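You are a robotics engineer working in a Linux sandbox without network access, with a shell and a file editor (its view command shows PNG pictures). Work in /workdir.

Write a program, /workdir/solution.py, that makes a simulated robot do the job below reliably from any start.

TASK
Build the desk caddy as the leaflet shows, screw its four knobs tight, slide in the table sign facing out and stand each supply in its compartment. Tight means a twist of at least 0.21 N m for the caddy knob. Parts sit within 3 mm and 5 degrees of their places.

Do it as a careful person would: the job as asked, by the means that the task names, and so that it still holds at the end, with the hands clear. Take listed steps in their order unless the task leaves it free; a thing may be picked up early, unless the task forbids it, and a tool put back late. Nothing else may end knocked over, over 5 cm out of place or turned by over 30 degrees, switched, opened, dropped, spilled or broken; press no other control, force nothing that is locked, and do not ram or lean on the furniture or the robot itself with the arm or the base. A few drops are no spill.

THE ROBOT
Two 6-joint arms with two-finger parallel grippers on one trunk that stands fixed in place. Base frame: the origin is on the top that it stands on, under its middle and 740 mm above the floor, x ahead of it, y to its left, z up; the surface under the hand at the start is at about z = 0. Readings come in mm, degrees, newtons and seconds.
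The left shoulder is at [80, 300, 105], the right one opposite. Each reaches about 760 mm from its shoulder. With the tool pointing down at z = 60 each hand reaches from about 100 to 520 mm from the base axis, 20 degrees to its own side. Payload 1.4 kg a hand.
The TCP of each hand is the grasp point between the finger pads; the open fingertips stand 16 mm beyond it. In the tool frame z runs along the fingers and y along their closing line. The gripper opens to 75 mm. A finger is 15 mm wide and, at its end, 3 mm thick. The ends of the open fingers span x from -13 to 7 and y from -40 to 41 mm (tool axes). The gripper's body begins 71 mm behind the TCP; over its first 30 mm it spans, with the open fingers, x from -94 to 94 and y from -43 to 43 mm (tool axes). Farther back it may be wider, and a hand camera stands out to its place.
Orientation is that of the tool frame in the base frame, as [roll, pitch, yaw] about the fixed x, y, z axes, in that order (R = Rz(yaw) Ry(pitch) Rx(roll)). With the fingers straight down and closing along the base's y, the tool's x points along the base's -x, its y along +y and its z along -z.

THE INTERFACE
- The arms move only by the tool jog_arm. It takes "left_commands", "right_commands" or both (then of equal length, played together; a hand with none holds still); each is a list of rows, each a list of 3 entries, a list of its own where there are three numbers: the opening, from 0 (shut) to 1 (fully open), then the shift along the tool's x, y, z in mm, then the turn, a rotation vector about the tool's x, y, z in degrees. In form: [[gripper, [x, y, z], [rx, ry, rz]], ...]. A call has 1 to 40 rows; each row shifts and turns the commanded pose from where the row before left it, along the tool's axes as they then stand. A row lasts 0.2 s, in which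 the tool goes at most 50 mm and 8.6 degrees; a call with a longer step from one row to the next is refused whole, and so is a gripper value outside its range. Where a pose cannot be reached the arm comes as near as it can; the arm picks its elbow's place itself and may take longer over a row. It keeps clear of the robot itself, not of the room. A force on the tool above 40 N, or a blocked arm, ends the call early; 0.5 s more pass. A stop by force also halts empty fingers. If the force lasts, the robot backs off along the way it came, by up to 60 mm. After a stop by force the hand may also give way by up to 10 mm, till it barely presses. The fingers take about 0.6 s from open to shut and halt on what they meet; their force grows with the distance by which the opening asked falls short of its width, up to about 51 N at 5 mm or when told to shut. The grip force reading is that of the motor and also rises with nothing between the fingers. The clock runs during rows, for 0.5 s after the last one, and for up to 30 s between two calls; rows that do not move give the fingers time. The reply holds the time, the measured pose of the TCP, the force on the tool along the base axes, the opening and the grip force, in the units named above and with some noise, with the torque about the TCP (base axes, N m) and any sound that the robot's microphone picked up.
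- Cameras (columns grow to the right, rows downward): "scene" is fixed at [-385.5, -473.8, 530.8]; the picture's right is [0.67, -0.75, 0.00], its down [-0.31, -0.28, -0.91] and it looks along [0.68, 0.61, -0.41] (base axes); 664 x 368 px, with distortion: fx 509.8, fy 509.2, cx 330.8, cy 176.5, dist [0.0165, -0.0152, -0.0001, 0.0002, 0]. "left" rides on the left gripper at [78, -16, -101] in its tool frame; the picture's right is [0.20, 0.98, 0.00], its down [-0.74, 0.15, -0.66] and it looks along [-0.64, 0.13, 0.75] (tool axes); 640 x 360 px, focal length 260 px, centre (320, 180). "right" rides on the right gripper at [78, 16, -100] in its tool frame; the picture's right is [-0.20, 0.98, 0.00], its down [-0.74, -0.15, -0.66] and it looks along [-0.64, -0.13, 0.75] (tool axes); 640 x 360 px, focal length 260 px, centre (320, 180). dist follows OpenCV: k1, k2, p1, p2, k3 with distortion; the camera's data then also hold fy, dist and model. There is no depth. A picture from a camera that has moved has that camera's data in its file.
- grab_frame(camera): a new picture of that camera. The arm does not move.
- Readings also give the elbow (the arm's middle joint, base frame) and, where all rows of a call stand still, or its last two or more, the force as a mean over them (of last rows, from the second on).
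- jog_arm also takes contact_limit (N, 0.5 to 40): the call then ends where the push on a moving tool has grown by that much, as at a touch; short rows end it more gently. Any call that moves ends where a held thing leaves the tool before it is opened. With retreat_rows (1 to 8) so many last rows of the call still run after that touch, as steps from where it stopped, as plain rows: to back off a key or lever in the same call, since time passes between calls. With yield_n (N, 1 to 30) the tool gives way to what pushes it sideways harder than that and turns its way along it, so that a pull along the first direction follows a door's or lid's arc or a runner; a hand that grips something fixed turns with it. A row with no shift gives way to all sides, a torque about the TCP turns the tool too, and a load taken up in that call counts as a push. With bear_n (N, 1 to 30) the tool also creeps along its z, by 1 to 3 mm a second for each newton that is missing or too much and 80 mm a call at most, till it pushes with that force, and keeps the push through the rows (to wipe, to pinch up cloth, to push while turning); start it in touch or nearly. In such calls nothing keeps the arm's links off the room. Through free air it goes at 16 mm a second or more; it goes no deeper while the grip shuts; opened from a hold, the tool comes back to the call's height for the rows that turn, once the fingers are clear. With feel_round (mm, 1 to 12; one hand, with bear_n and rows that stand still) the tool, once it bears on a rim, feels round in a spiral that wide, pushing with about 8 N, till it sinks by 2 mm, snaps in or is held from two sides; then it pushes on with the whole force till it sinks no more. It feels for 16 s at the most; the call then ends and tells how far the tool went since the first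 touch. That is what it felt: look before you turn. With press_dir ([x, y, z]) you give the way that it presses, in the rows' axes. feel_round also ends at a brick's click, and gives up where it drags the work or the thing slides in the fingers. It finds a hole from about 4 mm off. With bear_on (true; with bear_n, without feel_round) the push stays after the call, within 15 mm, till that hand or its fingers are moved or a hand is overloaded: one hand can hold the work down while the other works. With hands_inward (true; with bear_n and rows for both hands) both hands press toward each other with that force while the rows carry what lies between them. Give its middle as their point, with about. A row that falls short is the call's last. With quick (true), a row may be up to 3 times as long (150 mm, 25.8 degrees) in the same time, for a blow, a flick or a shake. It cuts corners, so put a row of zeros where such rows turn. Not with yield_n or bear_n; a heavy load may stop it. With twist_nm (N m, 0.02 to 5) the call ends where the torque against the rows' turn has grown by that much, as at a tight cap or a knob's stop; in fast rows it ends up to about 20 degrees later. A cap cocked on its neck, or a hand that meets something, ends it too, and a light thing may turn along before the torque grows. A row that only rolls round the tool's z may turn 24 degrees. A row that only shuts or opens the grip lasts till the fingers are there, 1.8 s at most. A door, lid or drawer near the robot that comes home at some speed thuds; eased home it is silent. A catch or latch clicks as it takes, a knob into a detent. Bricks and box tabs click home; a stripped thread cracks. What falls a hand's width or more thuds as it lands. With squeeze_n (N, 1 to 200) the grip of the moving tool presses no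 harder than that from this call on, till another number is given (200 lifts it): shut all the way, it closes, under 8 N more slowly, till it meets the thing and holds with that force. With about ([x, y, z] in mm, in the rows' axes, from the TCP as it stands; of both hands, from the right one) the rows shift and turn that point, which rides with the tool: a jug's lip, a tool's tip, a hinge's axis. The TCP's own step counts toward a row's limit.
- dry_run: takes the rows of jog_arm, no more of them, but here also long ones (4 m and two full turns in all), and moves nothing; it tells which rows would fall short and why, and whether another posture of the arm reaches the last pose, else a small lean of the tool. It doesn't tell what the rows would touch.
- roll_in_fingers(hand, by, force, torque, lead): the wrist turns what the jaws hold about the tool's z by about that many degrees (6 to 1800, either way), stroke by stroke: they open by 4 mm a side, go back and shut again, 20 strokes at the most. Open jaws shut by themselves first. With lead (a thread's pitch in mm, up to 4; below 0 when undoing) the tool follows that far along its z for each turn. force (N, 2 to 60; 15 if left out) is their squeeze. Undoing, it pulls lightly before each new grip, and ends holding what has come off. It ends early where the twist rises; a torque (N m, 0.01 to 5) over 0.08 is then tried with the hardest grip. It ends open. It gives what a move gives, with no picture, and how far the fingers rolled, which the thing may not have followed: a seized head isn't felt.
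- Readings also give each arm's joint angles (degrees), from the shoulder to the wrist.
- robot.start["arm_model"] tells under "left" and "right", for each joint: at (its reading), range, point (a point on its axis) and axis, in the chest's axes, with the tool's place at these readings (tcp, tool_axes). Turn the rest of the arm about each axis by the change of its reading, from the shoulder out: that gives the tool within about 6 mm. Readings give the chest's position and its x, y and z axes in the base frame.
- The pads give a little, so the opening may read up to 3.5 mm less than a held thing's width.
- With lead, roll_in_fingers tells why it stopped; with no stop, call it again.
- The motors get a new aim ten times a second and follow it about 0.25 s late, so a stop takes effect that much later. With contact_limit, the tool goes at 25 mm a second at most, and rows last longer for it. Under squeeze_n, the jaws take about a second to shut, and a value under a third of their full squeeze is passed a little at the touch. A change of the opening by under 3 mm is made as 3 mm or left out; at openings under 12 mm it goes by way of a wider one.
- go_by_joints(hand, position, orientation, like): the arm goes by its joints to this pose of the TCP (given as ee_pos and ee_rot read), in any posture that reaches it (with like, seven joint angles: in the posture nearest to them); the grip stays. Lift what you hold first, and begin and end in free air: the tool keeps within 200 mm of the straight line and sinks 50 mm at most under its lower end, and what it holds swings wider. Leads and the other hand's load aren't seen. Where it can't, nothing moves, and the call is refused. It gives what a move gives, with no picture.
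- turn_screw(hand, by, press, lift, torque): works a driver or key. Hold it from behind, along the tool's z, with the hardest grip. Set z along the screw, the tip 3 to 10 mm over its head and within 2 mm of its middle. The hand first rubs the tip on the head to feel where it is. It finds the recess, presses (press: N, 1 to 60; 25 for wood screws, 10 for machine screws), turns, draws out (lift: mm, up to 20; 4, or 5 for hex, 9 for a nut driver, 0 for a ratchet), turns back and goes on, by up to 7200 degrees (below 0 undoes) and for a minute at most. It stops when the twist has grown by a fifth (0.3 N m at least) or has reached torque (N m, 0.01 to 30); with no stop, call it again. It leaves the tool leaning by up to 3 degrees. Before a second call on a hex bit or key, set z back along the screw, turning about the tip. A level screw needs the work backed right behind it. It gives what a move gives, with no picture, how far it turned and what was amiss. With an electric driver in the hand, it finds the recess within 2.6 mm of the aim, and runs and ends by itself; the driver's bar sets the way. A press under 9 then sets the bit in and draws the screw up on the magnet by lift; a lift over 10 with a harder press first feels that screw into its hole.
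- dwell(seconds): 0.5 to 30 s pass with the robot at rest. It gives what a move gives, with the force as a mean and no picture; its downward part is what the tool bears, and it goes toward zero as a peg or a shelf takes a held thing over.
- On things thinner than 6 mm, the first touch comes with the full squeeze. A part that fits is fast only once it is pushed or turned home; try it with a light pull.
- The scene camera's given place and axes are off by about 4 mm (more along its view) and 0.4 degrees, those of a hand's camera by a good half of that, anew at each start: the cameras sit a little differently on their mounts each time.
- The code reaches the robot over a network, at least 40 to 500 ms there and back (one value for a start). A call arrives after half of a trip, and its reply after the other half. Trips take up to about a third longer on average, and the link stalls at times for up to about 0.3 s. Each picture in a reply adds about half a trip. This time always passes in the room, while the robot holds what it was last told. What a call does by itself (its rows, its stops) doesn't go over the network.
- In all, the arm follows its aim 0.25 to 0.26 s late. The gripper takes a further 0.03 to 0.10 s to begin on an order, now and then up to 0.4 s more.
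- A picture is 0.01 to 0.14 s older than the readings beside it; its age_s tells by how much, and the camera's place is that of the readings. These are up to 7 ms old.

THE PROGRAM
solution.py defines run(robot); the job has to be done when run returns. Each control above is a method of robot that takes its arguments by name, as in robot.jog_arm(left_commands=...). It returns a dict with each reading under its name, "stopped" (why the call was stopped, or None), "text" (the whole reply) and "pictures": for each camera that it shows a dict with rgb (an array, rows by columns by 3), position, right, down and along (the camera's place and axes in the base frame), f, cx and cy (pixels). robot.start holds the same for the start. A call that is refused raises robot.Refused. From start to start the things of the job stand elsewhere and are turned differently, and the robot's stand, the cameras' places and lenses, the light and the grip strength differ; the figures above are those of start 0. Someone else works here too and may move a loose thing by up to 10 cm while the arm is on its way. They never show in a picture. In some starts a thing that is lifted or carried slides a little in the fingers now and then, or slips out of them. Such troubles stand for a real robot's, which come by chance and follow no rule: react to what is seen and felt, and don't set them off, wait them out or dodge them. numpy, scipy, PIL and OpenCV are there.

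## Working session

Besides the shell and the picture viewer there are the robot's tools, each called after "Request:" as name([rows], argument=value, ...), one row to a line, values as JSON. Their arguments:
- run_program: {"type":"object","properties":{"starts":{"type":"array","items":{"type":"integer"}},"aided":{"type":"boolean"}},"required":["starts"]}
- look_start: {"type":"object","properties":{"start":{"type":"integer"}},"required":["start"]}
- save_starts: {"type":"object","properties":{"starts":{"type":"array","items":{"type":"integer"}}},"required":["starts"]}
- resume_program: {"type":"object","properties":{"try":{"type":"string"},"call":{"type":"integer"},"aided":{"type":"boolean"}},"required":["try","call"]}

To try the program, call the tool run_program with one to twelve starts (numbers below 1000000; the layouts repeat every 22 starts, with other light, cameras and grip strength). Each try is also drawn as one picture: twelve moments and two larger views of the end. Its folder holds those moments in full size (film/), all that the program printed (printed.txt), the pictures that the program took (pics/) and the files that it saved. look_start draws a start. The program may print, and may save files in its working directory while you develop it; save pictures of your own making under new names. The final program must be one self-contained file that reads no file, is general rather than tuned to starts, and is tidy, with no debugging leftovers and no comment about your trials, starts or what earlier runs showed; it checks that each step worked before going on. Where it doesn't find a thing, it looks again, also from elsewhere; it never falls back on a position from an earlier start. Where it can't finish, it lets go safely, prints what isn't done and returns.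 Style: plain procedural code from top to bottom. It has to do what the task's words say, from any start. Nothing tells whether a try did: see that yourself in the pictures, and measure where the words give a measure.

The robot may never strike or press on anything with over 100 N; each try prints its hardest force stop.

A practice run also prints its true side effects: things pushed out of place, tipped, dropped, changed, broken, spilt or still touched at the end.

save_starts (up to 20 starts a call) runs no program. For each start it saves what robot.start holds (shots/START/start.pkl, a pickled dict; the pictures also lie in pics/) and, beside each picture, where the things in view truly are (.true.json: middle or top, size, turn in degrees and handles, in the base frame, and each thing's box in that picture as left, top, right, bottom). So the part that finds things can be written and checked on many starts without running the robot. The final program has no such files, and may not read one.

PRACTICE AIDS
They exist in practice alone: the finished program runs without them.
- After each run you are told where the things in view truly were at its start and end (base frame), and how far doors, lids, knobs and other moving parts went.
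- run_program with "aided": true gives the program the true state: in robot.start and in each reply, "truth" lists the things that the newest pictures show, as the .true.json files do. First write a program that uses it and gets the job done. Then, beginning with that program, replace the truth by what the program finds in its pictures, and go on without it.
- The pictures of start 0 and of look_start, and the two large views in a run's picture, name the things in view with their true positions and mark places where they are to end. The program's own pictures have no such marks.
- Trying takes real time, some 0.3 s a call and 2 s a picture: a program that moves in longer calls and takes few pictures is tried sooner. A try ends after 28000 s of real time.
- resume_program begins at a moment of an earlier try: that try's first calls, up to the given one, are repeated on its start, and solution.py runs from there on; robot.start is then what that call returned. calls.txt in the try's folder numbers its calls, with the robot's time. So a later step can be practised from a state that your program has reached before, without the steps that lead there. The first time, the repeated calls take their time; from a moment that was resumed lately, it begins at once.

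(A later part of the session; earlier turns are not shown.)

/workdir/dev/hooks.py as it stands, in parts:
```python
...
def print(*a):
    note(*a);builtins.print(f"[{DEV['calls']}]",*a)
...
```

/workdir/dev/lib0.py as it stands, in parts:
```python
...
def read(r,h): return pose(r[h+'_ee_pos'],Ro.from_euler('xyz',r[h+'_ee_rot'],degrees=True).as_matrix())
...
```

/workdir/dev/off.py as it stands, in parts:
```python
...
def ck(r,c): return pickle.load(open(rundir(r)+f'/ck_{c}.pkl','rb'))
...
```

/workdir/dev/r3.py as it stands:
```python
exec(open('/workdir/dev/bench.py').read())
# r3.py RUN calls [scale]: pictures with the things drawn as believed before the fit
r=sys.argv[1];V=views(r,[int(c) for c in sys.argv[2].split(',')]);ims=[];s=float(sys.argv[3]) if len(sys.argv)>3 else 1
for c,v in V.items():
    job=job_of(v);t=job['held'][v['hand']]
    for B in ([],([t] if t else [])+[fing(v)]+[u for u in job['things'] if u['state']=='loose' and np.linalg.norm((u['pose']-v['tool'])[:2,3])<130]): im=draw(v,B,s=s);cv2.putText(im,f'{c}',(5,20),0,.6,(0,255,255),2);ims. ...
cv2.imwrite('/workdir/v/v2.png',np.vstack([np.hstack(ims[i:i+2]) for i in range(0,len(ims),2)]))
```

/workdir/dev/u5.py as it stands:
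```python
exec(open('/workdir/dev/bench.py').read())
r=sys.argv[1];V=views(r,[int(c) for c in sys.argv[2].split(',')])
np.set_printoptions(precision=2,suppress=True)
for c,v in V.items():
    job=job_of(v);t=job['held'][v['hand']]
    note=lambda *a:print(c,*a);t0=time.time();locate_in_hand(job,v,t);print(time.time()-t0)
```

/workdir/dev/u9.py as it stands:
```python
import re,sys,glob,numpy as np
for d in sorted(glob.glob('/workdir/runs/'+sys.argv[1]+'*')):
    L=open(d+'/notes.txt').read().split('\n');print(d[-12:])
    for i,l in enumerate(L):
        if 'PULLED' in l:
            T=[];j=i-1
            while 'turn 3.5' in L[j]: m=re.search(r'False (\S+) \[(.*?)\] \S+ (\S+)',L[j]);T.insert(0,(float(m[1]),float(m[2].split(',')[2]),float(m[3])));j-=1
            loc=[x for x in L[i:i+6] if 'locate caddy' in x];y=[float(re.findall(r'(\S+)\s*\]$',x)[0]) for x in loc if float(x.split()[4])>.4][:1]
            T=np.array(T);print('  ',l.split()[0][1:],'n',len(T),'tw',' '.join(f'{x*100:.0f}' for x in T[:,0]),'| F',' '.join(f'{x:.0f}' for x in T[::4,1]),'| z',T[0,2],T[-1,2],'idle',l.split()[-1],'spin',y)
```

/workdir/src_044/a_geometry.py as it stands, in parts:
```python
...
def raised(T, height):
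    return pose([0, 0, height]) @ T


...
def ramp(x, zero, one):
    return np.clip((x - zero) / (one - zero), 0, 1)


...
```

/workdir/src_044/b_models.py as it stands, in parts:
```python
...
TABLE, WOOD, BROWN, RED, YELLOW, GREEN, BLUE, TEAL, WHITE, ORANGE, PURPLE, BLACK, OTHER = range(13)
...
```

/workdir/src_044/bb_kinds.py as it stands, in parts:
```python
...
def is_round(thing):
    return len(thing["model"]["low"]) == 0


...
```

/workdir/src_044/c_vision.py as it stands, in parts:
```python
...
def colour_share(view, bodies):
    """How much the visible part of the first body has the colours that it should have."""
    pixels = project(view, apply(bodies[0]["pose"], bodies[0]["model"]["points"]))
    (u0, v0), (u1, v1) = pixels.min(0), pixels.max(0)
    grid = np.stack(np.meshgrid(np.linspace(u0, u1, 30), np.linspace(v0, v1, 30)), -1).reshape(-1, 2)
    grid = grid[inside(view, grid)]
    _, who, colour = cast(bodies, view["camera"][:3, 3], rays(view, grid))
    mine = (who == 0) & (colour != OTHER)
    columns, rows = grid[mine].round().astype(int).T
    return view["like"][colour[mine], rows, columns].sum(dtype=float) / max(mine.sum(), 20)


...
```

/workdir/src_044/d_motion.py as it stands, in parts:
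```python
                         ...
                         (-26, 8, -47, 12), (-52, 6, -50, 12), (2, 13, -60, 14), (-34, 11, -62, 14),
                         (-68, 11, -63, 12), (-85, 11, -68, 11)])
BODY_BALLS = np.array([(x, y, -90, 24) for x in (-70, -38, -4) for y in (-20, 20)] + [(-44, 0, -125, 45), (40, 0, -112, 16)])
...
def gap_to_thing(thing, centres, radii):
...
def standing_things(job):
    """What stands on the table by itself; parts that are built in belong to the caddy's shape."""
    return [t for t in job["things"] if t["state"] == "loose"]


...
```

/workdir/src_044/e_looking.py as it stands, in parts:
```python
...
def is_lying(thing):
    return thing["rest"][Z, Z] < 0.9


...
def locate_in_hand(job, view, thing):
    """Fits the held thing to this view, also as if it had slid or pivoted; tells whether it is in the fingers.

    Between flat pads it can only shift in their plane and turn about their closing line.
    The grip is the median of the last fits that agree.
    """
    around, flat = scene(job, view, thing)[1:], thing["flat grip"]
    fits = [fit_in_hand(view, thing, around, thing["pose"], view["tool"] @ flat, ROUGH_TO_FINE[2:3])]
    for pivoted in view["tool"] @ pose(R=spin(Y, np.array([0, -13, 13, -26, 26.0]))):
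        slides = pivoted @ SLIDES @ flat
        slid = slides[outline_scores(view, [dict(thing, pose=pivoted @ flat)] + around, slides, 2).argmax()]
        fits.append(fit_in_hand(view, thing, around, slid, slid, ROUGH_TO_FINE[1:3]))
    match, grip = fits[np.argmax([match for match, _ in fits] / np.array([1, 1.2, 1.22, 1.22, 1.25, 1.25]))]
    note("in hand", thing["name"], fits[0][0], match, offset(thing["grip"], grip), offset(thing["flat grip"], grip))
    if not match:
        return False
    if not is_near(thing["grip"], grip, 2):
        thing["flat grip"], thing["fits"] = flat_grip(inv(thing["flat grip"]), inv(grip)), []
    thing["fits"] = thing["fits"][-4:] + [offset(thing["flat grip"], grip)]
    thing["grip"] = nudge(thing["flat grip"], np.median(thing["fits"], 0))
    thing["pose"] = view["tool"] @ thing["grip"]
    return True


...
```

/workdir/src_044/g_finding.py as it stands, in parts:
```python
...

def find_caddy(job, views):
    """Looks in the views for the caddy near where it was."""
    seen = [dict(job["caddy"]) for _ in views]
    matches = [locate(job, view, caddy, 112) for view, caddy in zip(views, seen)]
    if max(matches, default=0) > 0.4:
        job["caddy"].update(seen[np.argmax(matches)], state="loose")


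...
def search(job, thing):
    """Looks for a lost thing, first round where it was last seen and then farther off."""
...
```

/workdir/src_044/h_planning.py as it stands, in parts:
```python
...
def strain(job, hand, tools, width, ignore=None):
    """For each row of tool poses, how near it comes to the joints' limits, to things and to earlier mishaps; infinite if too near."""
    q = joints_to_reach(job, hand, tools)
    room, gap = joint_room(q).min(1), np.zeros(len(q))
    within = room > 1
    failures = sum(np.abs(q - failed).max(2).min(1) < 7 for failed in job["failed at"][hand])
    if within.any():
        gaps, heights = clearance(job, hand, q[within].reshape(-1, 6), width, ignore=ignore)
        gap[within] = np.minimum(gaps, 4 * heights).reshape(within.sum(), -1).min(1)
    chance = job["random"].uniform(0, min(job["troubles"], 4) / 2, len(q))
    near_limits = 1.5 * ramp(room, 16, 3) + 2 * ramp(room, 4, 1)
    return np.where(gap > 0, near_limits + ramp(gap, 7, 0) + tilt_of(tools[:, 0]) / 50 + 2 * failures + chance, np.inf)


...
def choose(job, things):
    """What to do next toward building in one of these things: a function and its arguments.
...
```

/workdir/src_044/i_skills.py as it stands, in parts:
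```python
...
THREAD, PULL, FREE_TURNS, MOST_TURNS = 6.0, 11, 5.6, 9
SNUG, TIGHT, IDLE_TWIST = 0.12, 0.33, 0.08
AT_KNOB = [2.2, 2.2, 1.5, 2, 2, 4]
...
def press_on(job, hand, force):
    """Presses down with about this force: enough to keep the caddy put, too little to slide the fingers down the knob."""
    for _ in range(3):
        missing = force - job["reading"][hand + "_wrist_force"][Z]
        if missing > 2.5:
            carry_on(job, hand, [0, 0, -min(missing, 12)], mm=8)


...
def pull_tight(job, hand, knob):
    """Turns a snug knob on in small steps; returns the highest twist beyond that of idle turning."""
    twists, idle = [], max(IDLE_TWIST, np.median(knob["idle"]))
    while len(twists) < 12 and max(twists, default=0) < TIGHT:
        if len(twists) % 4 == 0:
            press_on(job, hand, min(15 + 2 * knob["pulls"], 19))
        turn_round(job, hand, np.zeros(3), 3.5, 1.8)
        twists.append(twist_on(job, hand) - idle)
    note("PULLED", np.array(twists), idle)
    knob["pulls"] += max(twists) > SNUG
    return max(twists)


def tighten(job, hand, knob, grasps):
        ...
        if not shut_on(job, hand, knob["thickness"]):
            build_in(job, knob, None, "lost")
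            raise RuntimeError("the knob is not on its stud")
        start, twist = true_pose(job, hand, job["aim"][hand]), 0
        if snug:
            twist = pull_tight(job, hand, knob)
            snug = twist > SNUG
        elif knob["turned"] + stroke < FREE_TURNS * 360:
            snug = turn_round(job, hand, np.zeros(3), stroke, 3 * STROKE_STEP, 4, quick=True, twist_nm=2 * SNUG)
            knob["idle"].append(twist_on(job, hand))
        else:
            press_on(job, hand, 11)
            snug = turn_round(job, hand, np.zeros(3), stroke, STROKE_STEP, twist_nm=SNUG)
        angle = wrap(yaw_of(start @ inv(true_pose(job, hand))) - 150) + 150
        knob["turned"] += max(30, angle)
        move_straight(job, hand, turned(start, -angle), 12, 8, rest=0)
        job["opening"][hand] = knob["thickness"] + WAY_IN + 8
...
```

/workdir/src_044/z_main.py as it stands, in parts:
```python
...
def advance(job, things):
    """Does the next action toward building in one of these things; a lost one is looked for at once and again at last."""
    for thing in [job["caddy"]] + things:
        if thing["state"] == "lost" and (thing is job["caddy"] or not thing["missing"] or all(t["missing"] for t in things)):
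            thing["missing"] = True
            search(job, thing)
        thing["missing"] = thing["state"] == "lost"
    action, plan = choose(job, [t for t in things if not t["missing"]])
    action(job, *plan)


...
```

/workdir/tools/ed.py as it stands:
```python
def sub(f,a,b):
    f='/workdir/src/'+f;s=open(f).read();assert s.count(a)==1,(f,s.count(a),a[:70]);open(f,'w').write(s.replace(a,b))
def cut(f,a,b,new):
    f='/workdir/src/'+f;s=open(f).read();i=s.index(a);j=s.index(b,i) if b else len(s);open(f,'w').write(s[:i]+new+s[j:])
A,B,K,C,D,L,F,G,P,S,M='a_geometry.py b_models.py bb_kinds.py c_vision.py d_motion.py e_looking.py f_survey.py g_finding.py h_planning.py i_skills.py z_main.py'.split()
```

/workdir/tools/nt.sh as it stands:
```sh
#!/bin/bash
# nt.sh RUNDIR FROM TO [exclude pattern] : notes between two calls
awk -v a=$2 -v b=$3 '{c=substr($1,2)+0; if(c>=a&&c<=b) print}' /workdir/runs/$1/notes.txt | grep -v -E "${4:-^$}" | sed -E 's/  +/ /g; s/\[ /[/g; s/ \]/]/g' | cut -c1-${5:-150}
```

```bash
cd /workdir && python3 dev/u9.py 044 | cut -c1-220 | tail -40; bash tools/nt.sh 044_start325 795 870 "lag|signs|settle" 170 | head -70
```

```text
   1435 n 12 tw 13 10 5 10 5 11 3 4 7 3 5 3 | F 12 15 17 | z 20.26 18.89 idle 0.08 spin [-0.08]
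   1459 n 12 tw 5 7 9 5 5 10 6 4 10 6 10 10 | F 10 15 14 | z 20.98 20.28 idle 0.08 spin [0.31]
   1483 n 12 tw 3 8 11 5 6 9 4 5 7 7 7 8 | F 11 14 14 | z 19.93 19.25 idle 0.08 spin [-0.12]
   1526 n 12 tw 24 28 25 25 27 26 32 30 35 25 28 39 | F 10 15 13 | z 20.2 18.59 idle 0.08 spin [-26.03]
   1549 n 7 tw 21 21 28 32 35 40 43 | F 12 17 | z 20.37 17.81 idle 0.08 spin [-9.48]
044_start327
   606 n 12 tw 8 9 11 10 9 13 12 10 11 7 9 10 | F 7 14 17 | z 19.98 18.82 idle 0.08 spin [0.2]
   630 n 12 tw 10 12 5 16 5 14 11 10 10 14 10 10 | F 9 14 13 | z 20.38 19.92 idle 0.08 spin [0.78]
   654 n 12 tw 7 6 9 5 9 8 12 8 9 11 11 13 | F 9 16 14 | z 19.9 19.35 idle 0.08 spin [0.23]
   678 n 12 tw 2 10 7 11 10 8 10 9 8 8 14 15 | F 9 15 13 | z 20.51 19.96 idle 0.08 spin [-0.14]
   702 n 12 tw 15 10 11 11 9 12 7 12 8 6 8 9 | F 9 14 13 | z 19.87 19.54 idle 0.08 spin [0.28]
   731 n 12 tw 7 14 12 10 12 11 15 10 11 14 16 14 | F 10 13 15 | z 21.71 21.16 idle 0.08 spin [-0.68]
   761 n 12 tw 6 10 12 8 11 6 6 11 10 9 12 15 | F 9 15 15 | z 20.28 19.6 idle 0.08 spin [-0.09]
   785 n 12 tw 8 13 7 14 10 10 6 10 8 12 10 8 | F 10 13 14 | z 20.25 19.9 idle 0.08 spin [-0.76]
   815 n 12 tw 5 9 9 11 8 13 9 11 8 6 10 13 | F 8 14 15 | z 20.44 20.07 idle 0.08 spin [-0.47]
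   846 n 5 tw 29 29 36 36 46 | F 9 13 | z 19.39 19.06 idle 0.08 spin [-1.57]
   946 n 3 tw 29 39 43 | F 7 | z 19.97 19.99 idle 0.08 spin [-2.44]
   1053 n 5 tw 30 27 39 31 49 | F 8 14 | z 20.2 19.96 idle 0.09 spin [-2.4]
   1134 n 12 tw 8 11 15 9 10 10 7 12 10 12 10 10 | F 12 15 14 | z 20.93 20.29 idle 0.08 spin [0.16]
   1158 n 12 tw 7 7 9 9 6 13 9 13 8 13 10 11 | F 12 15 14 | z 20.58 20.15 idle 0.08 spin [-0.2]
   1182 n 12 tw 8 11 13 14 11 9 9 11 9 11 7 10 | F 10 15 14 | z 19.17 18.75 idle 0.08 spin [-0.23]
   1217 n 12 tw 11 8 10 10 9 12 11 15 6 8 7 8 | F 11 14 15 | z 20.47 20.04 idle 0.08 spin [0.43]
   1241 n 12 tw 12 9 8 12 9 7 10 8 10 14 10 8 | F 11 14 15 | z 20.75 20.42 idle 0.08 spin [-0.04]
   1270 n 12 tw 1 12 7 13 12 10 9 7 7 8 8 13 | F 13 15 16 | z 22.03 21.06 idle 0.08 spin [0.14]
   1343 n 12 tw 15 8 11 7 8 15 6 10 5 9 12 8 | F 11 16 16 | z 22.01 20.83 idle 0.08 spin [0.07]
   1389 n 3 tw 28 34 42 | F 7 | z 19.78 19.68 idle 0.08 spin [-1.48]
044_start328
   666 n 9 tw 26 23 29 29 40 28 42 31 48 | F 9 14 13 | z 19.97 18.78 idle 0.1 spin [-10.09]
   734 n 12 tw 8 8 7 14 11 8 8 10 8 5 4 7 | F 8 15 14 | z 19.19 18.85 idle 0.08 spin [-0.53]
   757 n 12 tw 10 12 11 5 7 8 7 8 5 11 11 11 | F 9 14 13 | z 21.91 20.96 idle 0.08 spin [-0.64]
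   792 n 12 tw 9 8 7 10 5 10 6 5 6 8 3 8 | F 8 15 15 | z 20.28 19.28 idle 0.08 spin [-0.55]
   816 n 12 tw 13 9 9 15 7 5 10 7 11 8 10 8 | F 7 16 16 | z 20.45 19.79 idle 0.08 spin [-0.13]
   839 n 12 tw 5 7 8 8 7 12 6 4 5 8 6 8 | F 9 15 14 | z 21.32 20.58 idle 0.08 spin [0.26]
   874 n 12 tw 4 11 10 9 6 6 9 4 4 7 7 7 | F 7 14 14 | z 20.31 19.49 idle 0.08 spin [-0.04]
   899 n 5 tw 25 31 32 35 47 | F 8 13 | z 20.14 19.67 idle 0.08 spin [-1.58]
   1010 n 5 tw 28 26 33 39 45 | F 9 12 | z 20.43 19.67 idle 0.11 spin [-1.02]
   1085 n 12 tw 7 14 7 8 12 12 11 9 5 7 6 10 | F 10 14 14 | z 21.04 20.49 idle 0.08 spin [-0.39]
   1136 n 12 tw 8 11 7 12 11 12 10 8 14 8 11 9 | F 10 16 13 | z 21.27 20.7 idle 0.08 spin [0.09]
   1166 n 12 tw 5 10 7 7 6 10 12 8 9 14 5 12 | F 11 14 15 | z 20.96 20.4 idle 0.08 spin [0.25]
   1191 n 6 tw 25 31 31 18 31 42 | F 9 16 | z 21.33 19.3 idle 0.08 spin [-7.2]
[795 1259s] locate caddy 0.81 0.72 [-0.34 1.54 0.16 -0.03 -0. -1.88]
[796 1262s] width 26.2 27.6
[797 1264s] turn 126.0 False 0.11 [2.9, 1.6, 2.5] 26.2 22.0
[800 1268s] locate caddy 0.8 0.73 [-1.04 0.58 -0.41 0.1 0.06 -0.54]
[802 1271s] width 26.4 27.6
[803 1273s] turn 126.0 False 0.11 [2.3, 2.9, 2.9] 26.4 21.72
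[806 1277s] locate caddy 0.82 0.7 [-0.68 -0.21 0.24 -0.02 0.01 0.14]
[807 1280s] width 26.8 27.6
[809 1288s] turn 126.0 False 0.05 [3.3, 3.1, 7.5] 26.8 20.43
[812 1292s] locate caddy 0.81 0.69 [5.46 2.06 0.11 0.05 -0. -0.68]
[814 1295s] width 26.8 27.6
[816 1301s] STOPPED jog_arm stopped in row 13 (right hand): the torque grew by the amount asked; the commanded pose is now the measured one
[816 1301s] turn 126.0 True -0.07 [0.5, 0.3, 0.4] 26.8 20.4
[819 1304s] locate caddy 0.83 0.69 [1.45 0.58 0.25 -0.04 0.01 0.77]
[821 1308s] width 26.4 27.6
[825 1312s] turn 3.5 False 0.16 [-4.6, -2.3, 6.5] 26.4 18.25
[826 1314s] turn 3.5 False 0.13 [-3.0, -1.7, 6.8] 26.4 18.16
[827 1315s] turn 3.5 False 0.13 [-3.5, -2.0, 6.2] 26.4 18.22
[828 1316s] turn 3.5 False 0.16 [-2.8, -1.3, 6.8] 26.4 18.23
[830 1318s] turn 3.5 False 0.12 [-3.4, -2.2, 9.8] 26.6 17.47
[831 1320s] turn 3.5 False 0.16 [-2.8, -1.7, 10.9] 26.6 17.53
[832 1321s] turn 3.5 False 0.17 [-2.2, -1.1, 11.5] 26.6 17.6
[833 1322s] turn 3.5 False 0.15 [-1.9, -1.4, 10.1] 26.6 17.65
[835 1324s] turn 3.5 False 0.12 [-2.4, -2.7, 13.1] 26.6 17.08
[836 1325s] turn 3.5 False 0.19 [-3.1, -3.2, 13.1] 26.6 17.05
[837 1327s] turn 3.5 False 0.28 [-2.6, -2.3, 11.8] 26.6 16.73
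[838 1328s] turn 3.5 False 0.33 [-0.6, -1.4, 13.0] 26.4 16.51
[838 1328s] PULLED [0.07 0.04 0.04 0.07 0.02 0.07 0.08 0.05 0.02 0.1 0.19 0.24] 0.1
[841 1331s] locate caddy 0.21 0.42 [-11.2 18.78 -2.85 -0.55 -0.76 -18.]
[841 1331s] locate caddy 0.89 0.8 [-19.05 39.51 -0.6 0.07 0.07 -32.06]
[843 1334s] locate caddy 0.89 0.75 [-0.56 0.79 -0.74 0. -0.2 -0.03]
[843 1334s] CHECKPOINT before knob
[843 1334s] choice tighten right knob 17
[847 1337s] locate caddy 0.85 0.76 [-1.31 1.32 0.65 0.06 0.08 -0.31]
[848 1337s] reach miss [-0.78 -0.87 -12.87 -0.11 0.08 -0.34]
[850 1339s] locate caddy 0.84 0.75 [2.5 -2.48 -0.56 -0.12 -0.11 0.3]
[850 1339s] reach miss [2.85 0.7 -0.51 -0.08 0.33 0.15]
[852 1342s] locate caddy 0.84 0.75 [-0.34 0.39 -0.22 0. 0.03 0.]
[852 1342s] reach miss [0.16 0.84 1.04 0. 0. -0.03]
[854 1346s] width 26.2 27.6
[858 1350s] turn 3.5 False 0.12 [-2.0, -2.0, 9.2] 26.0 18.89
[859 1351s] turn 3.5 False 0.26 [-3.2, -4.2, 7.4] 26.0 18.82
[860 1353s] turn 3.5 False 0.27 [-2.5, -3.5, 8.3] 26.0 18.73
[861 1354s] turn 3.5 False 0.24 [-1.3, -3.3, 9.3] 26.0 18.88
[863 1356s] turn 3.5 False 0.27 [-2.3, -2.5, 13.6] 26.2 18.27
[864 1357s] turn 3.5 False 0.23 [-3.0, -1.8, 12.8] 26.2 18.13
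[865 1358s] turn 3.5 False 0.45 [-5.0, -2.8, 11.9] 26.2 18.07
[865 1358s] PULLED [0.02 0.17 0.18 0.14 0.18 0.14 0.35] 0.1
[869 1363s] locate caddy 0.83 0.8 [-10.39 16.33 0.1 0.07 0.01 -13.5]
[869 1363s] CHECKPOINT before knob
[869 1363s] direct knob inf
[869 1363s] choice slide_caddy right yellow wall 10.0 [400.24 -118.85] 156.66
```

```bash
cd /workdir && python3 dev/u5.py 044_start326 1757,1760,1792 2>&1 | cut -c1-200; SRC=src_044 python3 dev/r3.py 044_start326 1757,1792 1.0
```

```text
1757 in hand pencil tube 0.0 0.3347826086956522 [-27.66  -7.47   4.    -4.37  14.69   0.12] [-27.49  -8.09   4.    -4.58  14.63   0.09]
0.23169159889221191
1760 in hand pencil tube 0.0 0.0 [ 0.46  0.02 -0.74  0.08 -0.23 -0.  ] [ 0.43  0.1  -0.74 -0.14 -0.29  0.  ]
0.13291406631469727
1792 in hand pencil tube 0.0 0.0 [-0.07 -0.31 -1.49 -0.23 -0.35 -0.  ] [ 0.12 -1.   -0.97 -0.48 -0.38  0.  ]
0.23100495338439941
```

View /workdir/v/v2.png

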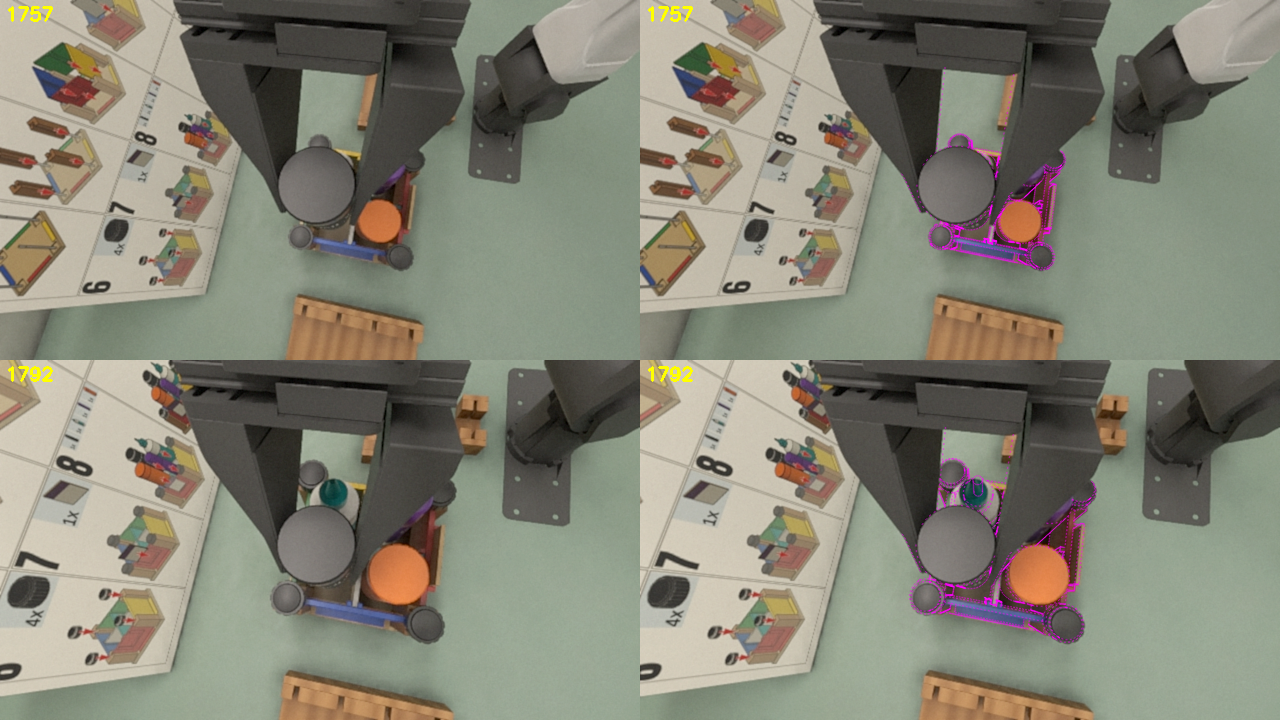

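```bash
cd /workdir && cat > /tmp/e1.py <<'EOF'
exec(open('/workdir/tools/ed.py').read())
sub(C,'''    return view["like"][colour[mine], rows, columns].sum(dtype=float) / max(mine.sum(), 20)
''','''    glare = 0.6 * view["like"][WHITE, rows, columns] * (colour[mine] == BLACK) * is_round(bodies[0])
    return np.maximum(view["like"][colour[mine], rows, columns], glare).sum(dtype=float) / max(mine.sum(), 20)
''')
sub(C,'''    """How much the visible part of the first body has the colours that it should have."""''','''    """How much the visible part of the first body has the colours that it should have; a black lid may glare grey."""''')
sub(L,'''    match, grip = fits[np.argmax([match for match, _ in fits] / np.array([1, 1.2, 1.22, 1.22, 1.25, 1.25]))]
''','''    matches = np.array([match for match, _ in fits])
    match, grip = fits[np.argmax(matches * (matches > [0, 0, 0.42, 0.42, 0.42, 0.42]) / [1, 1.2, 1.22, 1.22, 1.25, 1.25])]
''')
sub(D,'(-68, 11, -63, 12), (-85, 11, -68, 11)])','(-68, 8, -62, 13), (-85, 8, -67, 12)])')
sub(P,'near_limits + ramp(gap, 7, 0) + tilt_of','near_limits + (1 + job["troubles"]) * ramp(gap, 7, 0) + tilt_of')
sub(S,'''        if len(twists) % 4 == 0:
            press_on(job, hand, min(15 + 2 * knob["pulls"], 19))
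''','''        press_on(job, hand, min(15 + 2 * knob["pulls"], 19))
''')
sub(S,'quick=True, twist_nm=2 * SNUG)','quick=True, twist_nm=JAMMED)')
sub(S,'SNUG, TIGHT, IDLE_TWIST = 0.12, 0.33, 0.08','IDLE_TWIST, SNUG, TIGHT, JAMMED = 0.08, 0.12, 0.33, 0.4')
sub(M,'''    for thing in [job["caddy"]] + things:
        if thing["state"] == "lost" and''','''    for thing in [job["caddy"]] + things:
        if thing["state"] == "lost" and''')
sub(M,'''    action, plan = choose(job, [t for t in things if not t["missing"]])''','''    for thing in pushed_aside(job):
        thing["state"] = "lost"
        search(job, thing)
    action, plan = choose(job, [t for t in things if t["state"] != "lost"])''')
sub(G,'''def find_caddy(job, views):''','''def pushed_aside(job):
    """The things that can no longer stand where they were seen, since the caddy has come there."""
    return [t for t in standing_things(job)[1:]
            if not is_lying(t) and gap_to_thing(job["caddy"], raised(t["pose"], 3)[None, :3, 3], t["thickness"] / 2) < -5]


def find_caddy(job, views):''')
EOF
python3 /tmp/e1.py && python3 dev/u5.py 044_start326 1757,1760,1792 2>&1 | cut -c1-200; cat > dev/w2.py <<'EOF'
exec(open('/workdir/dev/off.py').read())
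import glob,re
for r in ['044_start%d'%s for s in (311,313,325,326,327,328)]:
    for f in sorted(glob.glob(f'/workdir/runs/{r}/ck_*.pkl'),key=lambda f:int(re.findall(r'ck_(\d+)',f)[0])):
        n=int(re.findall(r'ck_(\d+)',f)[0]);job=ck(r,n)
        p=pushed_aside(job)
        if p: print(r,n,[t['name'] for t in p])
EOF
python3 dev/w2.py
```

```text
1757 in hand pencil tube 0.4376958154318742 0.5366001589862621 [-27.66  -7.47   4.    -4.37  14.69   0.12] [-27.49  -8.09   4.    -4.58  14.63   0.09]
0.23193860054016113
1760 in hand pencil tube 0.4411146016347976 0.4411146016347976 [ 0.46  0.02 -0.74  0.08 -0.23 -0.  ] [ 0.43  0.1  -0.74 -0.14 -0.29  0.  ]
0.1376955509185791
1792 in hand pencil tube 0.37455924900098775 0.450301843186829 [-0.9   1.03  2.16 -0.18  0.53 -0.  ] [-0.71  0.36  2.67 -0.43  0.5   0.  ]
0.23983478546142578
044_start325 843 ['pencil tube']
044_start325 869 ['pencil tube']
044_start325 884 ['pencil tube']
044_start325 899 ['pencil tube']
044_start325 914 ['pencil tube']
044_start325 1057 ['pencil tube']
044_start325 1071 ['pencil tube']
044_start325 1086 ['pencil tube']
044_start325 1101 ['pencil tube']
044_start325 1184 ['pencil tube']
044_start325 1198 ['pencil tube']
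044_start325 1213 ['pencil tube']
044_start325 1230 ['pencil tube']
044_start325 1243 ['pencil tube']
044_start325 1261 ['pencil tube']
044_start325 1279 ['pencil tube']
044_start325 1297 ['pencil tube']
044_start325 1298 ['pencil tube']
044_start325 1299 ['pencil tube']
044_start325 1300 ['pencil tube']
044_start325 1301 ['pencil tube']
044_start325 1302 ['pencil tube']
044_start325 1303 ['pencil tube']
044_start325 1304 ['pencil tube']
044_start325 1305 ['pencil tube']
```

```bash
cd /workdir && cat dev/u8.py; (timeout 550 python3 dev/u8.py 044_start326 044_start328 040_start283 > /tmp/u8a.txt 2>&1 &); timeout 550 python3 dev/u8.py 044_start311 044_start313 044_start327 040_start284 2>&1 | cut -c1-200 | tail -30; sleep 5; cut -c1-200 /tmp/u8a.txt | tail -30
```

```text
exec(open('/workdir/dev/bench.py').read())
np.set_printoptions(precision=1,suppress=True)
n=0;t0=time.time()
for r in sys.argv[1:]:
    for l in log(r):
        if l[0]!='view' or not any(t['state']=='held' for t in l[2]['things']): continue
        v=toview(l[2]);job=job_of(v);t=job['held'][v['hand']];got=[];note=lambda *a:got.append(a);locate_in_hand(job,v,t);n+=1;g=got[0]
        if np.abs(g[4]).max()>4 or not g[3]: print(r[4:],l[1],g[1],round(g[2],2),round(g[3],2),g[4])
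print(n,time.time()-t0)
start284 1494 table sign 0.26 0.48 [ 27.4  -0.1   7.1  -0.2 -31.6   0.4]
start284 1496 table sign 0.22 0.5 [ 27.2  -0.1   7.   -0.2 -30.5   0.4]
start284 1498 table sign 0.26 0.52 [ 31.7  -0.2  12.4  -0.1 -33.6   0.8]
start284 1508 table sign 0.37 0.55 [ 31.7   0.5  11.5   0.5 -34.5   1. ]
start284 1510 table sign 0.34 0.57 [ 30.9   0.   14.7   0.4 -34.2   1. ]
start284 1512 table sign 0.37 0.58 [ 31.8   0.2  11.5   0.2 -34.4   0.9]
start284 1524 table sign 0.27 0.46 [-27.4   0.1   7.    0.3  20.3   0.5]
start284 1526 table sign 0.23 0.48 [ 35.5  -0.5  10.5  -0.4 -31.7   0.7]
start284 1528 table sign 0.23 0.47 [ 33.1   0.2   9.3   0.2 -32.1   0.8]
start284 1538 table sign 0.31 0.56 [ 32.8   0.2  13.8  -0.2 -33.5   0.5]
start284 1540 table sign 0.33 0.54 [ 31.6  -0.3  14.2  -0.5 -33.3   0.4]
start284 1542 table sign 0.29 0.56 [ 31.3  -0.4  14.3  -0.2 -33.4   0.5]
start284 1544 table sign 0.29 0.58 [ 31.7  -0.1   9.    0.4 -30.2   0.3]
start284 1549 table sign 0.33 0.56 [ 31.9   0.6  10.    1.4 -30.4   0.5]
start284 1551 table sign 0.37 0.57 [ 32.    0.4  10.    1.2 -30.6   0.2]
start284 1563 table sign 0.42 0.63 [ 32.5  -0.2   9.8   0.5 -30.4   0.1]
start284 1566 table sign 0.3 0.61 [ 32.5  -0.5  10.3   0.  -29.9   0.2]
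start284 1568 table sign 0.33 0.56 [ 32.7  -0.6  10.2  -0.1 -30.    0.3]
start284 1570 table sign 0.31 0.59 [ 32.6  -0.6  10.6  -0.1 -30.    0.4]
start284 1575 table sign 0.33 0.58 [ 33.4  -0.2   7.   -0.  -30.4   0.2]
start284 1585 table sign 0.25 0.59 [ 32.4  -0.1  11.5   0.6 -31.2   0.3]
start284 1587 table sign 0.29 0.6 [ 32.4  -0.2  11.4   0.5 -30.4   0.2]
start284 1589 table sign 0.33 0.57 [ 31.8  -0.3  11.1   0.3 -30.3   0.1]
start284 1594 table sign 0.35 0.53 [ 33.1   0.1   5.3   0.9 -28.1   0.5]
start284 1604 table sign 0.34 0.61 [ 31.9  -0.2  10.5   0.2 -30.2   0.2]
start284 1606 table sign 0.3 0.6 [ 31.8  -0.4  10.7   0.1 -30.2   0.1]
start284 1608 table sign 0.23 0.59 [ 31.   -0.4   8.1   0.1 -27.5   0.2]
start284 1613 table sign 0.3 0.55 [ 31.9  -0.1   6.6  -0.4 -28.5   0.1]
start284 1701 crayon tube 0.5 0.61 [  3.4   0.9 -17.3   0.5  -2.7   0. ]
445 156.50488591194153
start326 1584 table sign 0.0 0.48 [ 24.9   0.1  -1.6   0.5 -14.3   0.1]
start326 1587 table sign 0.34 0.65 [-8.   0.8  0.3  0.9 -3.6 -0.1]
start326 1754 pencil tube 0.48 0.67 [ 4.4  0.5  2.4  0.4 -2.5 -0. ]
start326 1757 pencil tube 0.44 0.54 [-27.7  -7.5   4.   -4.4  14.7   0.1]
start326 1893 pencil tube 0.43 0.56 [10.  21.6  3.1 11.7 -5.  -0. ]
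start328 392 yellow wall 0.0 0.0 [ 0.6 -0.6  0.2  0.3  1.   0.3]
start328 395 yellow wall 0.0 0.0 [ 0.5 -1.6 -0.5 -0.3  0.1  0.3]
start328 402 yellow wall 0.0 0.0 [ 0.4 -0.7 -0.3  0.7  0.8  0.3]
start328 406 yellow wall 0.0 0.0 [ 1.  -0.2 -0.5  0.7  0.7  1.2]
start328 409 yellow wall 0.0 0.0 [ 0.  -1.4 -0.5  0.4  0.8  1.2]
start328 412 yellow wall 0.0 0.0 [-0.4 -0.9 -0.2  1.   2.1  1.3]
start328 1388 glue bottle 0.29 0.84 [ -1.6   1.3 -12.3   0.7  -0.6   0. ]
start283 395 post 0.52 0.9 [  0.3   2.7 -13.4   3.6  -0.6  -0.2]
317 108.90779519081116
```

```bash
cd /workdir && cat > /tmp/e1.py <<'EOF'
exec(open('/workdir/tools/ed.py').read())
sub(L,'/ [1, 1.2, 1.22, 1.22, 1.25, 1.25])]','/ [1, 1.2, 1.4, 1.4, 1.42, 1.42])]')
EOF
python3 /tmp/e1.py; bash tools/nt.sh 044_start328 372 420 "lag|signs|settle" 170 | head -70
```

```text
[372 652s] locate yellow wall 0.94 0.95 [0.07 -0.19 0.52 -0.03 -0.02 -0.02]
[372 652s] reach miss [0.58 0.94 1.72 -0.03 0.38 -0.2]
[374 655s] locate yellow wall 0.94 0.91 [0.62 0.85 -0.3 -0.12 -0.08 -0.25]
[374 655s] at grasp [-2.13 0.26 -2.41 0.2 -0.5 0.04]
[375 658s] width 8.2 8.8
[378 661s] in hand yellow wall 0.94 0.94 [-0.04 0.14 -0.6 -0.86 -0.79 -0.29] [-0.04 0.14 -0.6 -0.86 -0.79 -0.29]
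[381 668s] locate caddy 0.91 0.88 [-0.84 -0.51 0.28 -0.32 0.33 -0.32]
[381 668s] in hand yellow wall 0.79 0.79 [-1.46 -0.02 0.79 0.17 0.17 0.37] [-1.51 0.14 0.16 -0.69 -0.62 0.08]
[381 668s] CHECKPOINT over the seat yellow wall
[384 672s] locate caddy 0.89 0.89 [-0.85 1.07 -0.03 0.04 -0.04 0.32]
[384 672s] in hand yellow wall 0.78 0.78 [0.58 -0.03 0.6 0.11 -0.79 -0.11] [-0.21 0.12 0.39 -0.67 -1.5 -0.21]
[384 672s] line up miss [-1.66 -0.08 -0.83 0.31 -0.15 -0.17]
[385 675s] Trouble: a pose is out of reach
[386 676s] CHECKPOINT before red wall
[386 676s] direct red wall 6.58
[386 676s] choice slide_caddy left post 30.0 [211.79 -138.11] 37.84
[392 690s] locate caddy 0.76 0.89 [0.6 -1.36 -0.32 -0.34 0.27 -0.6]
[393 690s] reach miss [2.54 -3.06 -22.88 -0.51 1.01 -0.68]
[395 693s] locate caddy 0.68 0.6 [-0.07 0.35 -1.08 0.06 0.07 -0.04]
[395 693s] reach miss [1.24 0.31 -0.59 -0.1 0.13 0.07]
[397 698s] width 23.3 24
[402 706s] locate caddy 0.77 0.0 [1.92 4.03 -0.96 -0.15 0.3 -1.54]
[402 706s] locate caddy 0.77 0.0 [1.92 4.03 -0.96 -0.15 0.3 -1.54]
[402 706s] Trouble: the caddy is not where it was
[403 709s] CHECKPOINT before red wall
```

```bash
cd /workdir && bash tools/nt.sh 044_start328 1400 1560 "lag|signs|settle|locate" 150 | head -90
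```

```text
[1400 2584s] lower 26.5 [-2.12 0.83 26.04 0.26 0.1 -0.15] [3.0, 2.3, 1.2]
[1401 2585s] lower 17.67 [-1.22 1.41 17.54 0.35 0.08 -0.12] [2.3, 1.7, 0.7]
[1402 2587s] lower 8.83 [-2. 1.04 8.23 0.35 0.08 -0.12] [2.5, 2.9, 1.6]
[1403 2588s] lower -3.0 [-1.65 1.26 0.58 0.42 -0.36 -0.16] [2.3, 2.4, 5.0]
[1407 2593s] seated glue bottle 0.88 0.9 [-4.75 -0.39 2.53 -0.41 -0.56 0.]
[1410 2600s] seated glue bottle 0.85 0.92 [-2.49 -1.16 1.83 -0.62 -1.14 -0.]
[1410 2600s] CHECKPOINT before crayon tube
[1410 2600s] direct crayon tube 5.51
[1410 2600s] choice build right crayon tube 30.0 [-25. -25.] -120.0
[1414 2637s] reach miss [-3.1 5.01 -21.69 1.07 -0.51 0.52]
[1416 2640s] reach miss [-4.21 2.48 3. 1.56 0.16 0.6]
[1418 2643s] Trouble: the crayon tube is not where it was
[1419 2645s] CHECKPOINT before crayon tube
[1441 2680s] likely crayon tube 0.63 [338. -118.] 0.0
[1441 2680s] likely crayon tube 0.62 [362. -148.] 0.0
[1441 2680s] likely crayon tube 0.42 [398. -136.] 0.0
[1441 2680s] likely crayon tube 0.4 [272. 80.] 0.0
[1441 2680s] likely crayon tube 0.34 [224. -334.] 0.0
[1441 2680s] likely crayon tube 0.28 [248. -256.] 0.0
[1441 2680s] confirm crayon tube [324.31 -123.6] [0. 0. 0.29]
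[1441 2680s] confirm crayon tube [362. -148.] [0 0]
[1441 2680s] confirm crayon tube [398. -136.] [0]
[1441 2680s] confirm crayon tube [272. 80.] [0]
[1441 2680s] confirm crayon tube [224. -334.] []
[1441 2680s] confirm crayon tube [248. -256.] [0 0]
[1441 2680s] likely crayon tube 0.7 [385.35 -105.87] -130.0
[1441 2680s] likely crayon tube 0.64 [371.5 -165.63] 120.0
[1441 2680s] likely crayon tube 0.63 [340.45 -93.84] -80.0
[1441 2680s] likely crayon tube 0.58 [322.32 -142.81] 20.0
[1441 2680s] likely crayon tube 0.57 [187.84 -349.55] 10.0
[1441 2680s] likely crayon tube 0.52 [261. -340.] 180.0
[1441 2680s] confirm crayon tube [361.17 -113.79] [0. 0. 0. 0.14 0.39 0.]
[1441 2680s] confirm crayon tube [371.5 -165.63] [0 0 0 0]
[1441 2680s] confirm crayon tube [340.45 -93.84] [0 0 0 0]
[1441 2680s] confirm crayon tube [337.75 -130.7] [0. 0.36 0. 0.3 0.36 0.46]
[1441 2680s] confirm crayon tube [187.84 -349.55] []
[1441 2680s] confirm crayon tube [261. -340.] []
[1469 2723s] likely crayon tube 0.63 [338. -118.] 0.0
[1469 2723s] likely crayon tube 0.62 [362. -148.] 0.0
[1469 2723s] likely crayon tube 0.42 [398. -136.] 0.0
[1469 2723s] likely crayon tube 0.26 [230. -334.] 0.0
[1469 2723s] likely crayon tube 0.22 [248. -256.] 0.0
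[1469 2723s] likely crayon tube 0.21 [206. -262.] 0.0
[1469 2723s] confirm crayon tube [324.31 -123.6] [0. 0. 0.29]
[1469 2723s] confirm crayon tube [362. -148.] [0 0]
[1469 2723s] confirm crayon tube [398. -136.] [0]
[1469 2723s] confirm crayon tube [230. -334.] [0 0 0 0 0]
[1469 2723s] confirm crayon tube [248. -256.] [0 0 0 0 0 0]
[1469 2723s] confirm crayon tube [206. -262.] [0 0 0 0 0 0]
[1469 2723s] likely crayon tube 0.7 [385.35 -105.87] -130.0
[1469 2723s] likely crayon tube 0.65 [371.5 -165.63] 120.0
[1469 2723s] likely crayon tube 0.63 [340.45 -93.84] -80.0
[1469 2723s] likely crayon tube 0.61 [260.16 -336.45] -170.0
[1469 2723s] likely crayon tube 0.59 [322.32 -142.81] 20.0
[1469 2723s] likely crayon tube 0.5 [409.63 -145.5] 150.0
[1469 2723s] confirm crayon tube [361.17 -113.79] [0. 0. 0. 0.14 0.39 0.]
[1469 2723s] confirm crayon tube [371.5 -165.63] [0 0 0 0]
[1469 2723s] confirm crayon tube [340.45 -93.84] [0 0 0 0]
[1469 2723s] confirm crayon tube [260.16 -336.45] [0 0]
[1469 2723s] confirm crayon tube [337.75 -130.7] [0. 0.36 0. 0.3 0.36 0.46]
[1469 2723s] confirm crayon tube [419.29 -158.91] [0. 0. 0. 0.2]
[1521 2807s] likely crayon tube 0.65 [326. -772.] 0.0
[1521 2807s] likely crayon tube 0.63 [338. -118.] 0.0
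[1521 2807s] likely crayon tube 0.62 [362. -148.] 0.0
[1521 2807s] likely crayon tube 0.42 [398. -136.] 0.0
[1521 2807s] likely crayon tube 0.22 [248. -256.] 0.0
[1521 2807s] likely crayon tube 0.21 [206. -262.] 0.0
[1521 2807s] confirm crayon tube [326. -772.] [0 0]
[1521 2807s] confirm crayon tube [324.31 -123.6] [0. 0. 0.29]
[1521 2807s] confirm crayon tube [362. -148.] [0 0]
[1521 2807s] confirm crayon tube [398. -136.] [0]
[1521 2807s] confirm crayon tube [248. -256.] [0 0 0 0 0 0]
[1521 2807s] confirm crayon tube [206. -262.] [0 0 0 0 0 0]
[1521 2807s] likely crayon tube 0.72 [313.19 -750.32] -70.0
[1521 2807s] likely crayon tube 0.7 [385.35 -105.87] -130.0
[1521 2807s] likely crayon tube 0.65 [322.45 -826.16] 80.0
[1521 2807s] likely crayon tube 0.65 [371.5 -165.63] 120.0
[1521 2807s] likely crayon tube 0.63 [346.45 -93.84] -80.0
[1521 2807s] likely crayon tube 0.59 [322.32 -142.81] 20.0
[1521 2807s] confirm crayon tube [313.19 -750.32] [0 0]
[1521 2807s] confirm crayon tube [361.17 -113.79] [0. 0. 0. 0.14 0.39 0.]
[1521 2807s] confirm crayon tube [322.45 -826.16] [0 0 0 0]
[1521 2807s] confirm crayon tube [357.85 -149.32] [0. 0. 0. 0. 0.53]
[1521 2807s] confirm crayon tube [357.09 -114.2] [0. 0. 0. 0. 0.41 0.2]
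[1521 2807s] confirm crayon tube [337.75 -130.7] [0. 0.36 0. 0.3 0.36 0.46]
[1521 2807s] Trouble: the crayon tube is nowhere to be seen
[1522 2815s] CHECKPOINT before crayon tube
[1544 2854s] likely crayon tube 0.74 [362. -118.] 0.0
[1544 2854s] likely crayon tube 0.41 [236. 80.] 0.0
[1544 2854s] likely crayon tube 0.37 [374. -160.] 0.0
```

```bash
cd /workdir && python3 dev/r3.py 044_start328 402,1416,1418 1.0; bash tools/nt.sh 044_start328 1540 1560 "lag|signs|settle|locate|likely" 150 | head -20;  bash tools/nt.sh 044_start328 1410 1419 "lag" 150
```

```text
[1544 2854s] confirm crayon tube [353.58 -132.67] [0.81 0.25 0.57]
[1544 2854s] confirm crayon tube [236. 80.] [0 0]
[1544 2854s] confirm crayon tube [353.8 -136.27] [0. 0. 0.2 0.57]
[1544 2854s] confirm crayon tube [278. 80.] [0]
[1544 2854s] confirm crayon tube [194. 86.] [0 0]
[1544 2854s] confirm crayon tube [152. 74.] [0]
[1544 2854s] found crayon tube 0.54 [353.58 -132.67 0.] -0.01 [0.]
[1544 2854s] direct crayon tube 6.29
[1544 2854s] choice build right crayon tube 30.0 [-25. -25.] -135.0
[1548 2887s] reach miss [-4.81 3.3 -22. 1.44 0.14 0.57]
[1550 2891s] reach miss [-4.4 2.38 1.99 1.52 -0.12 0.42]
[1552 2894s] reach miss [1. -0.31 -2.36 -0.04 0.12 0.11]
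[1554 2896s] at grasp [0.66 -0.4 1.44 -0.55 1.53 -0.38]
[1555 2900s] width 39.1 41.0
[1558 2903s] in hand crayon tube 0.33 0.33 [-1.14 -2.96 0.99 -1.09 0.47 -0.] [-1.14 -2.96 0.99 -1.09 0.47 -0.]
[1410 2600s] locate caddy 0.73 0.76 [2.55 0.42 -0.15 -0.29 -0.49 0.38]
[1410 2600s] seated glue bottle 0.85 0.92 [-2.49 -1.16 1.83 -0.62 -1.14 -0.]
[1410 2600s] CHECKPOINT before crayon tube
[1410 2600s] direct crayon tube 5.51
[1410 2600s] choice build right crayon tube 30.0 [-25. -25.] -120.0
[1413 2637s] locate crayon tube 0.89 0.35 [-3.32 1.66 1.57 0.18 0.24 0.]
[1414 2637s] reach miss [-3.1 5.01 -21.69 1.07 -0.51 0.52]
[1416 2640s] locate crayon tube 0.89 0.35 [-1.3 1.15 -0.84 -0.24 -0.17 0.]
[1416 2640s] reach miss [-4.21 2.48 3. 1.56 0.16 0.6]
[1418 2643s] locate crayon tube 0.84 0.11 [-0.42 0.13 -3.08 -0.02 -0.12 -0.]
[1418 2643s] locate crayon tube 0.84 0.11 [-0.42 0.13 -3.08 -0.02 -0.12 -0.]
[1418 2643s] Trouble: the crayon tube is not where it was
[1419 2645s] CHECKPOINT before crayon tube
```

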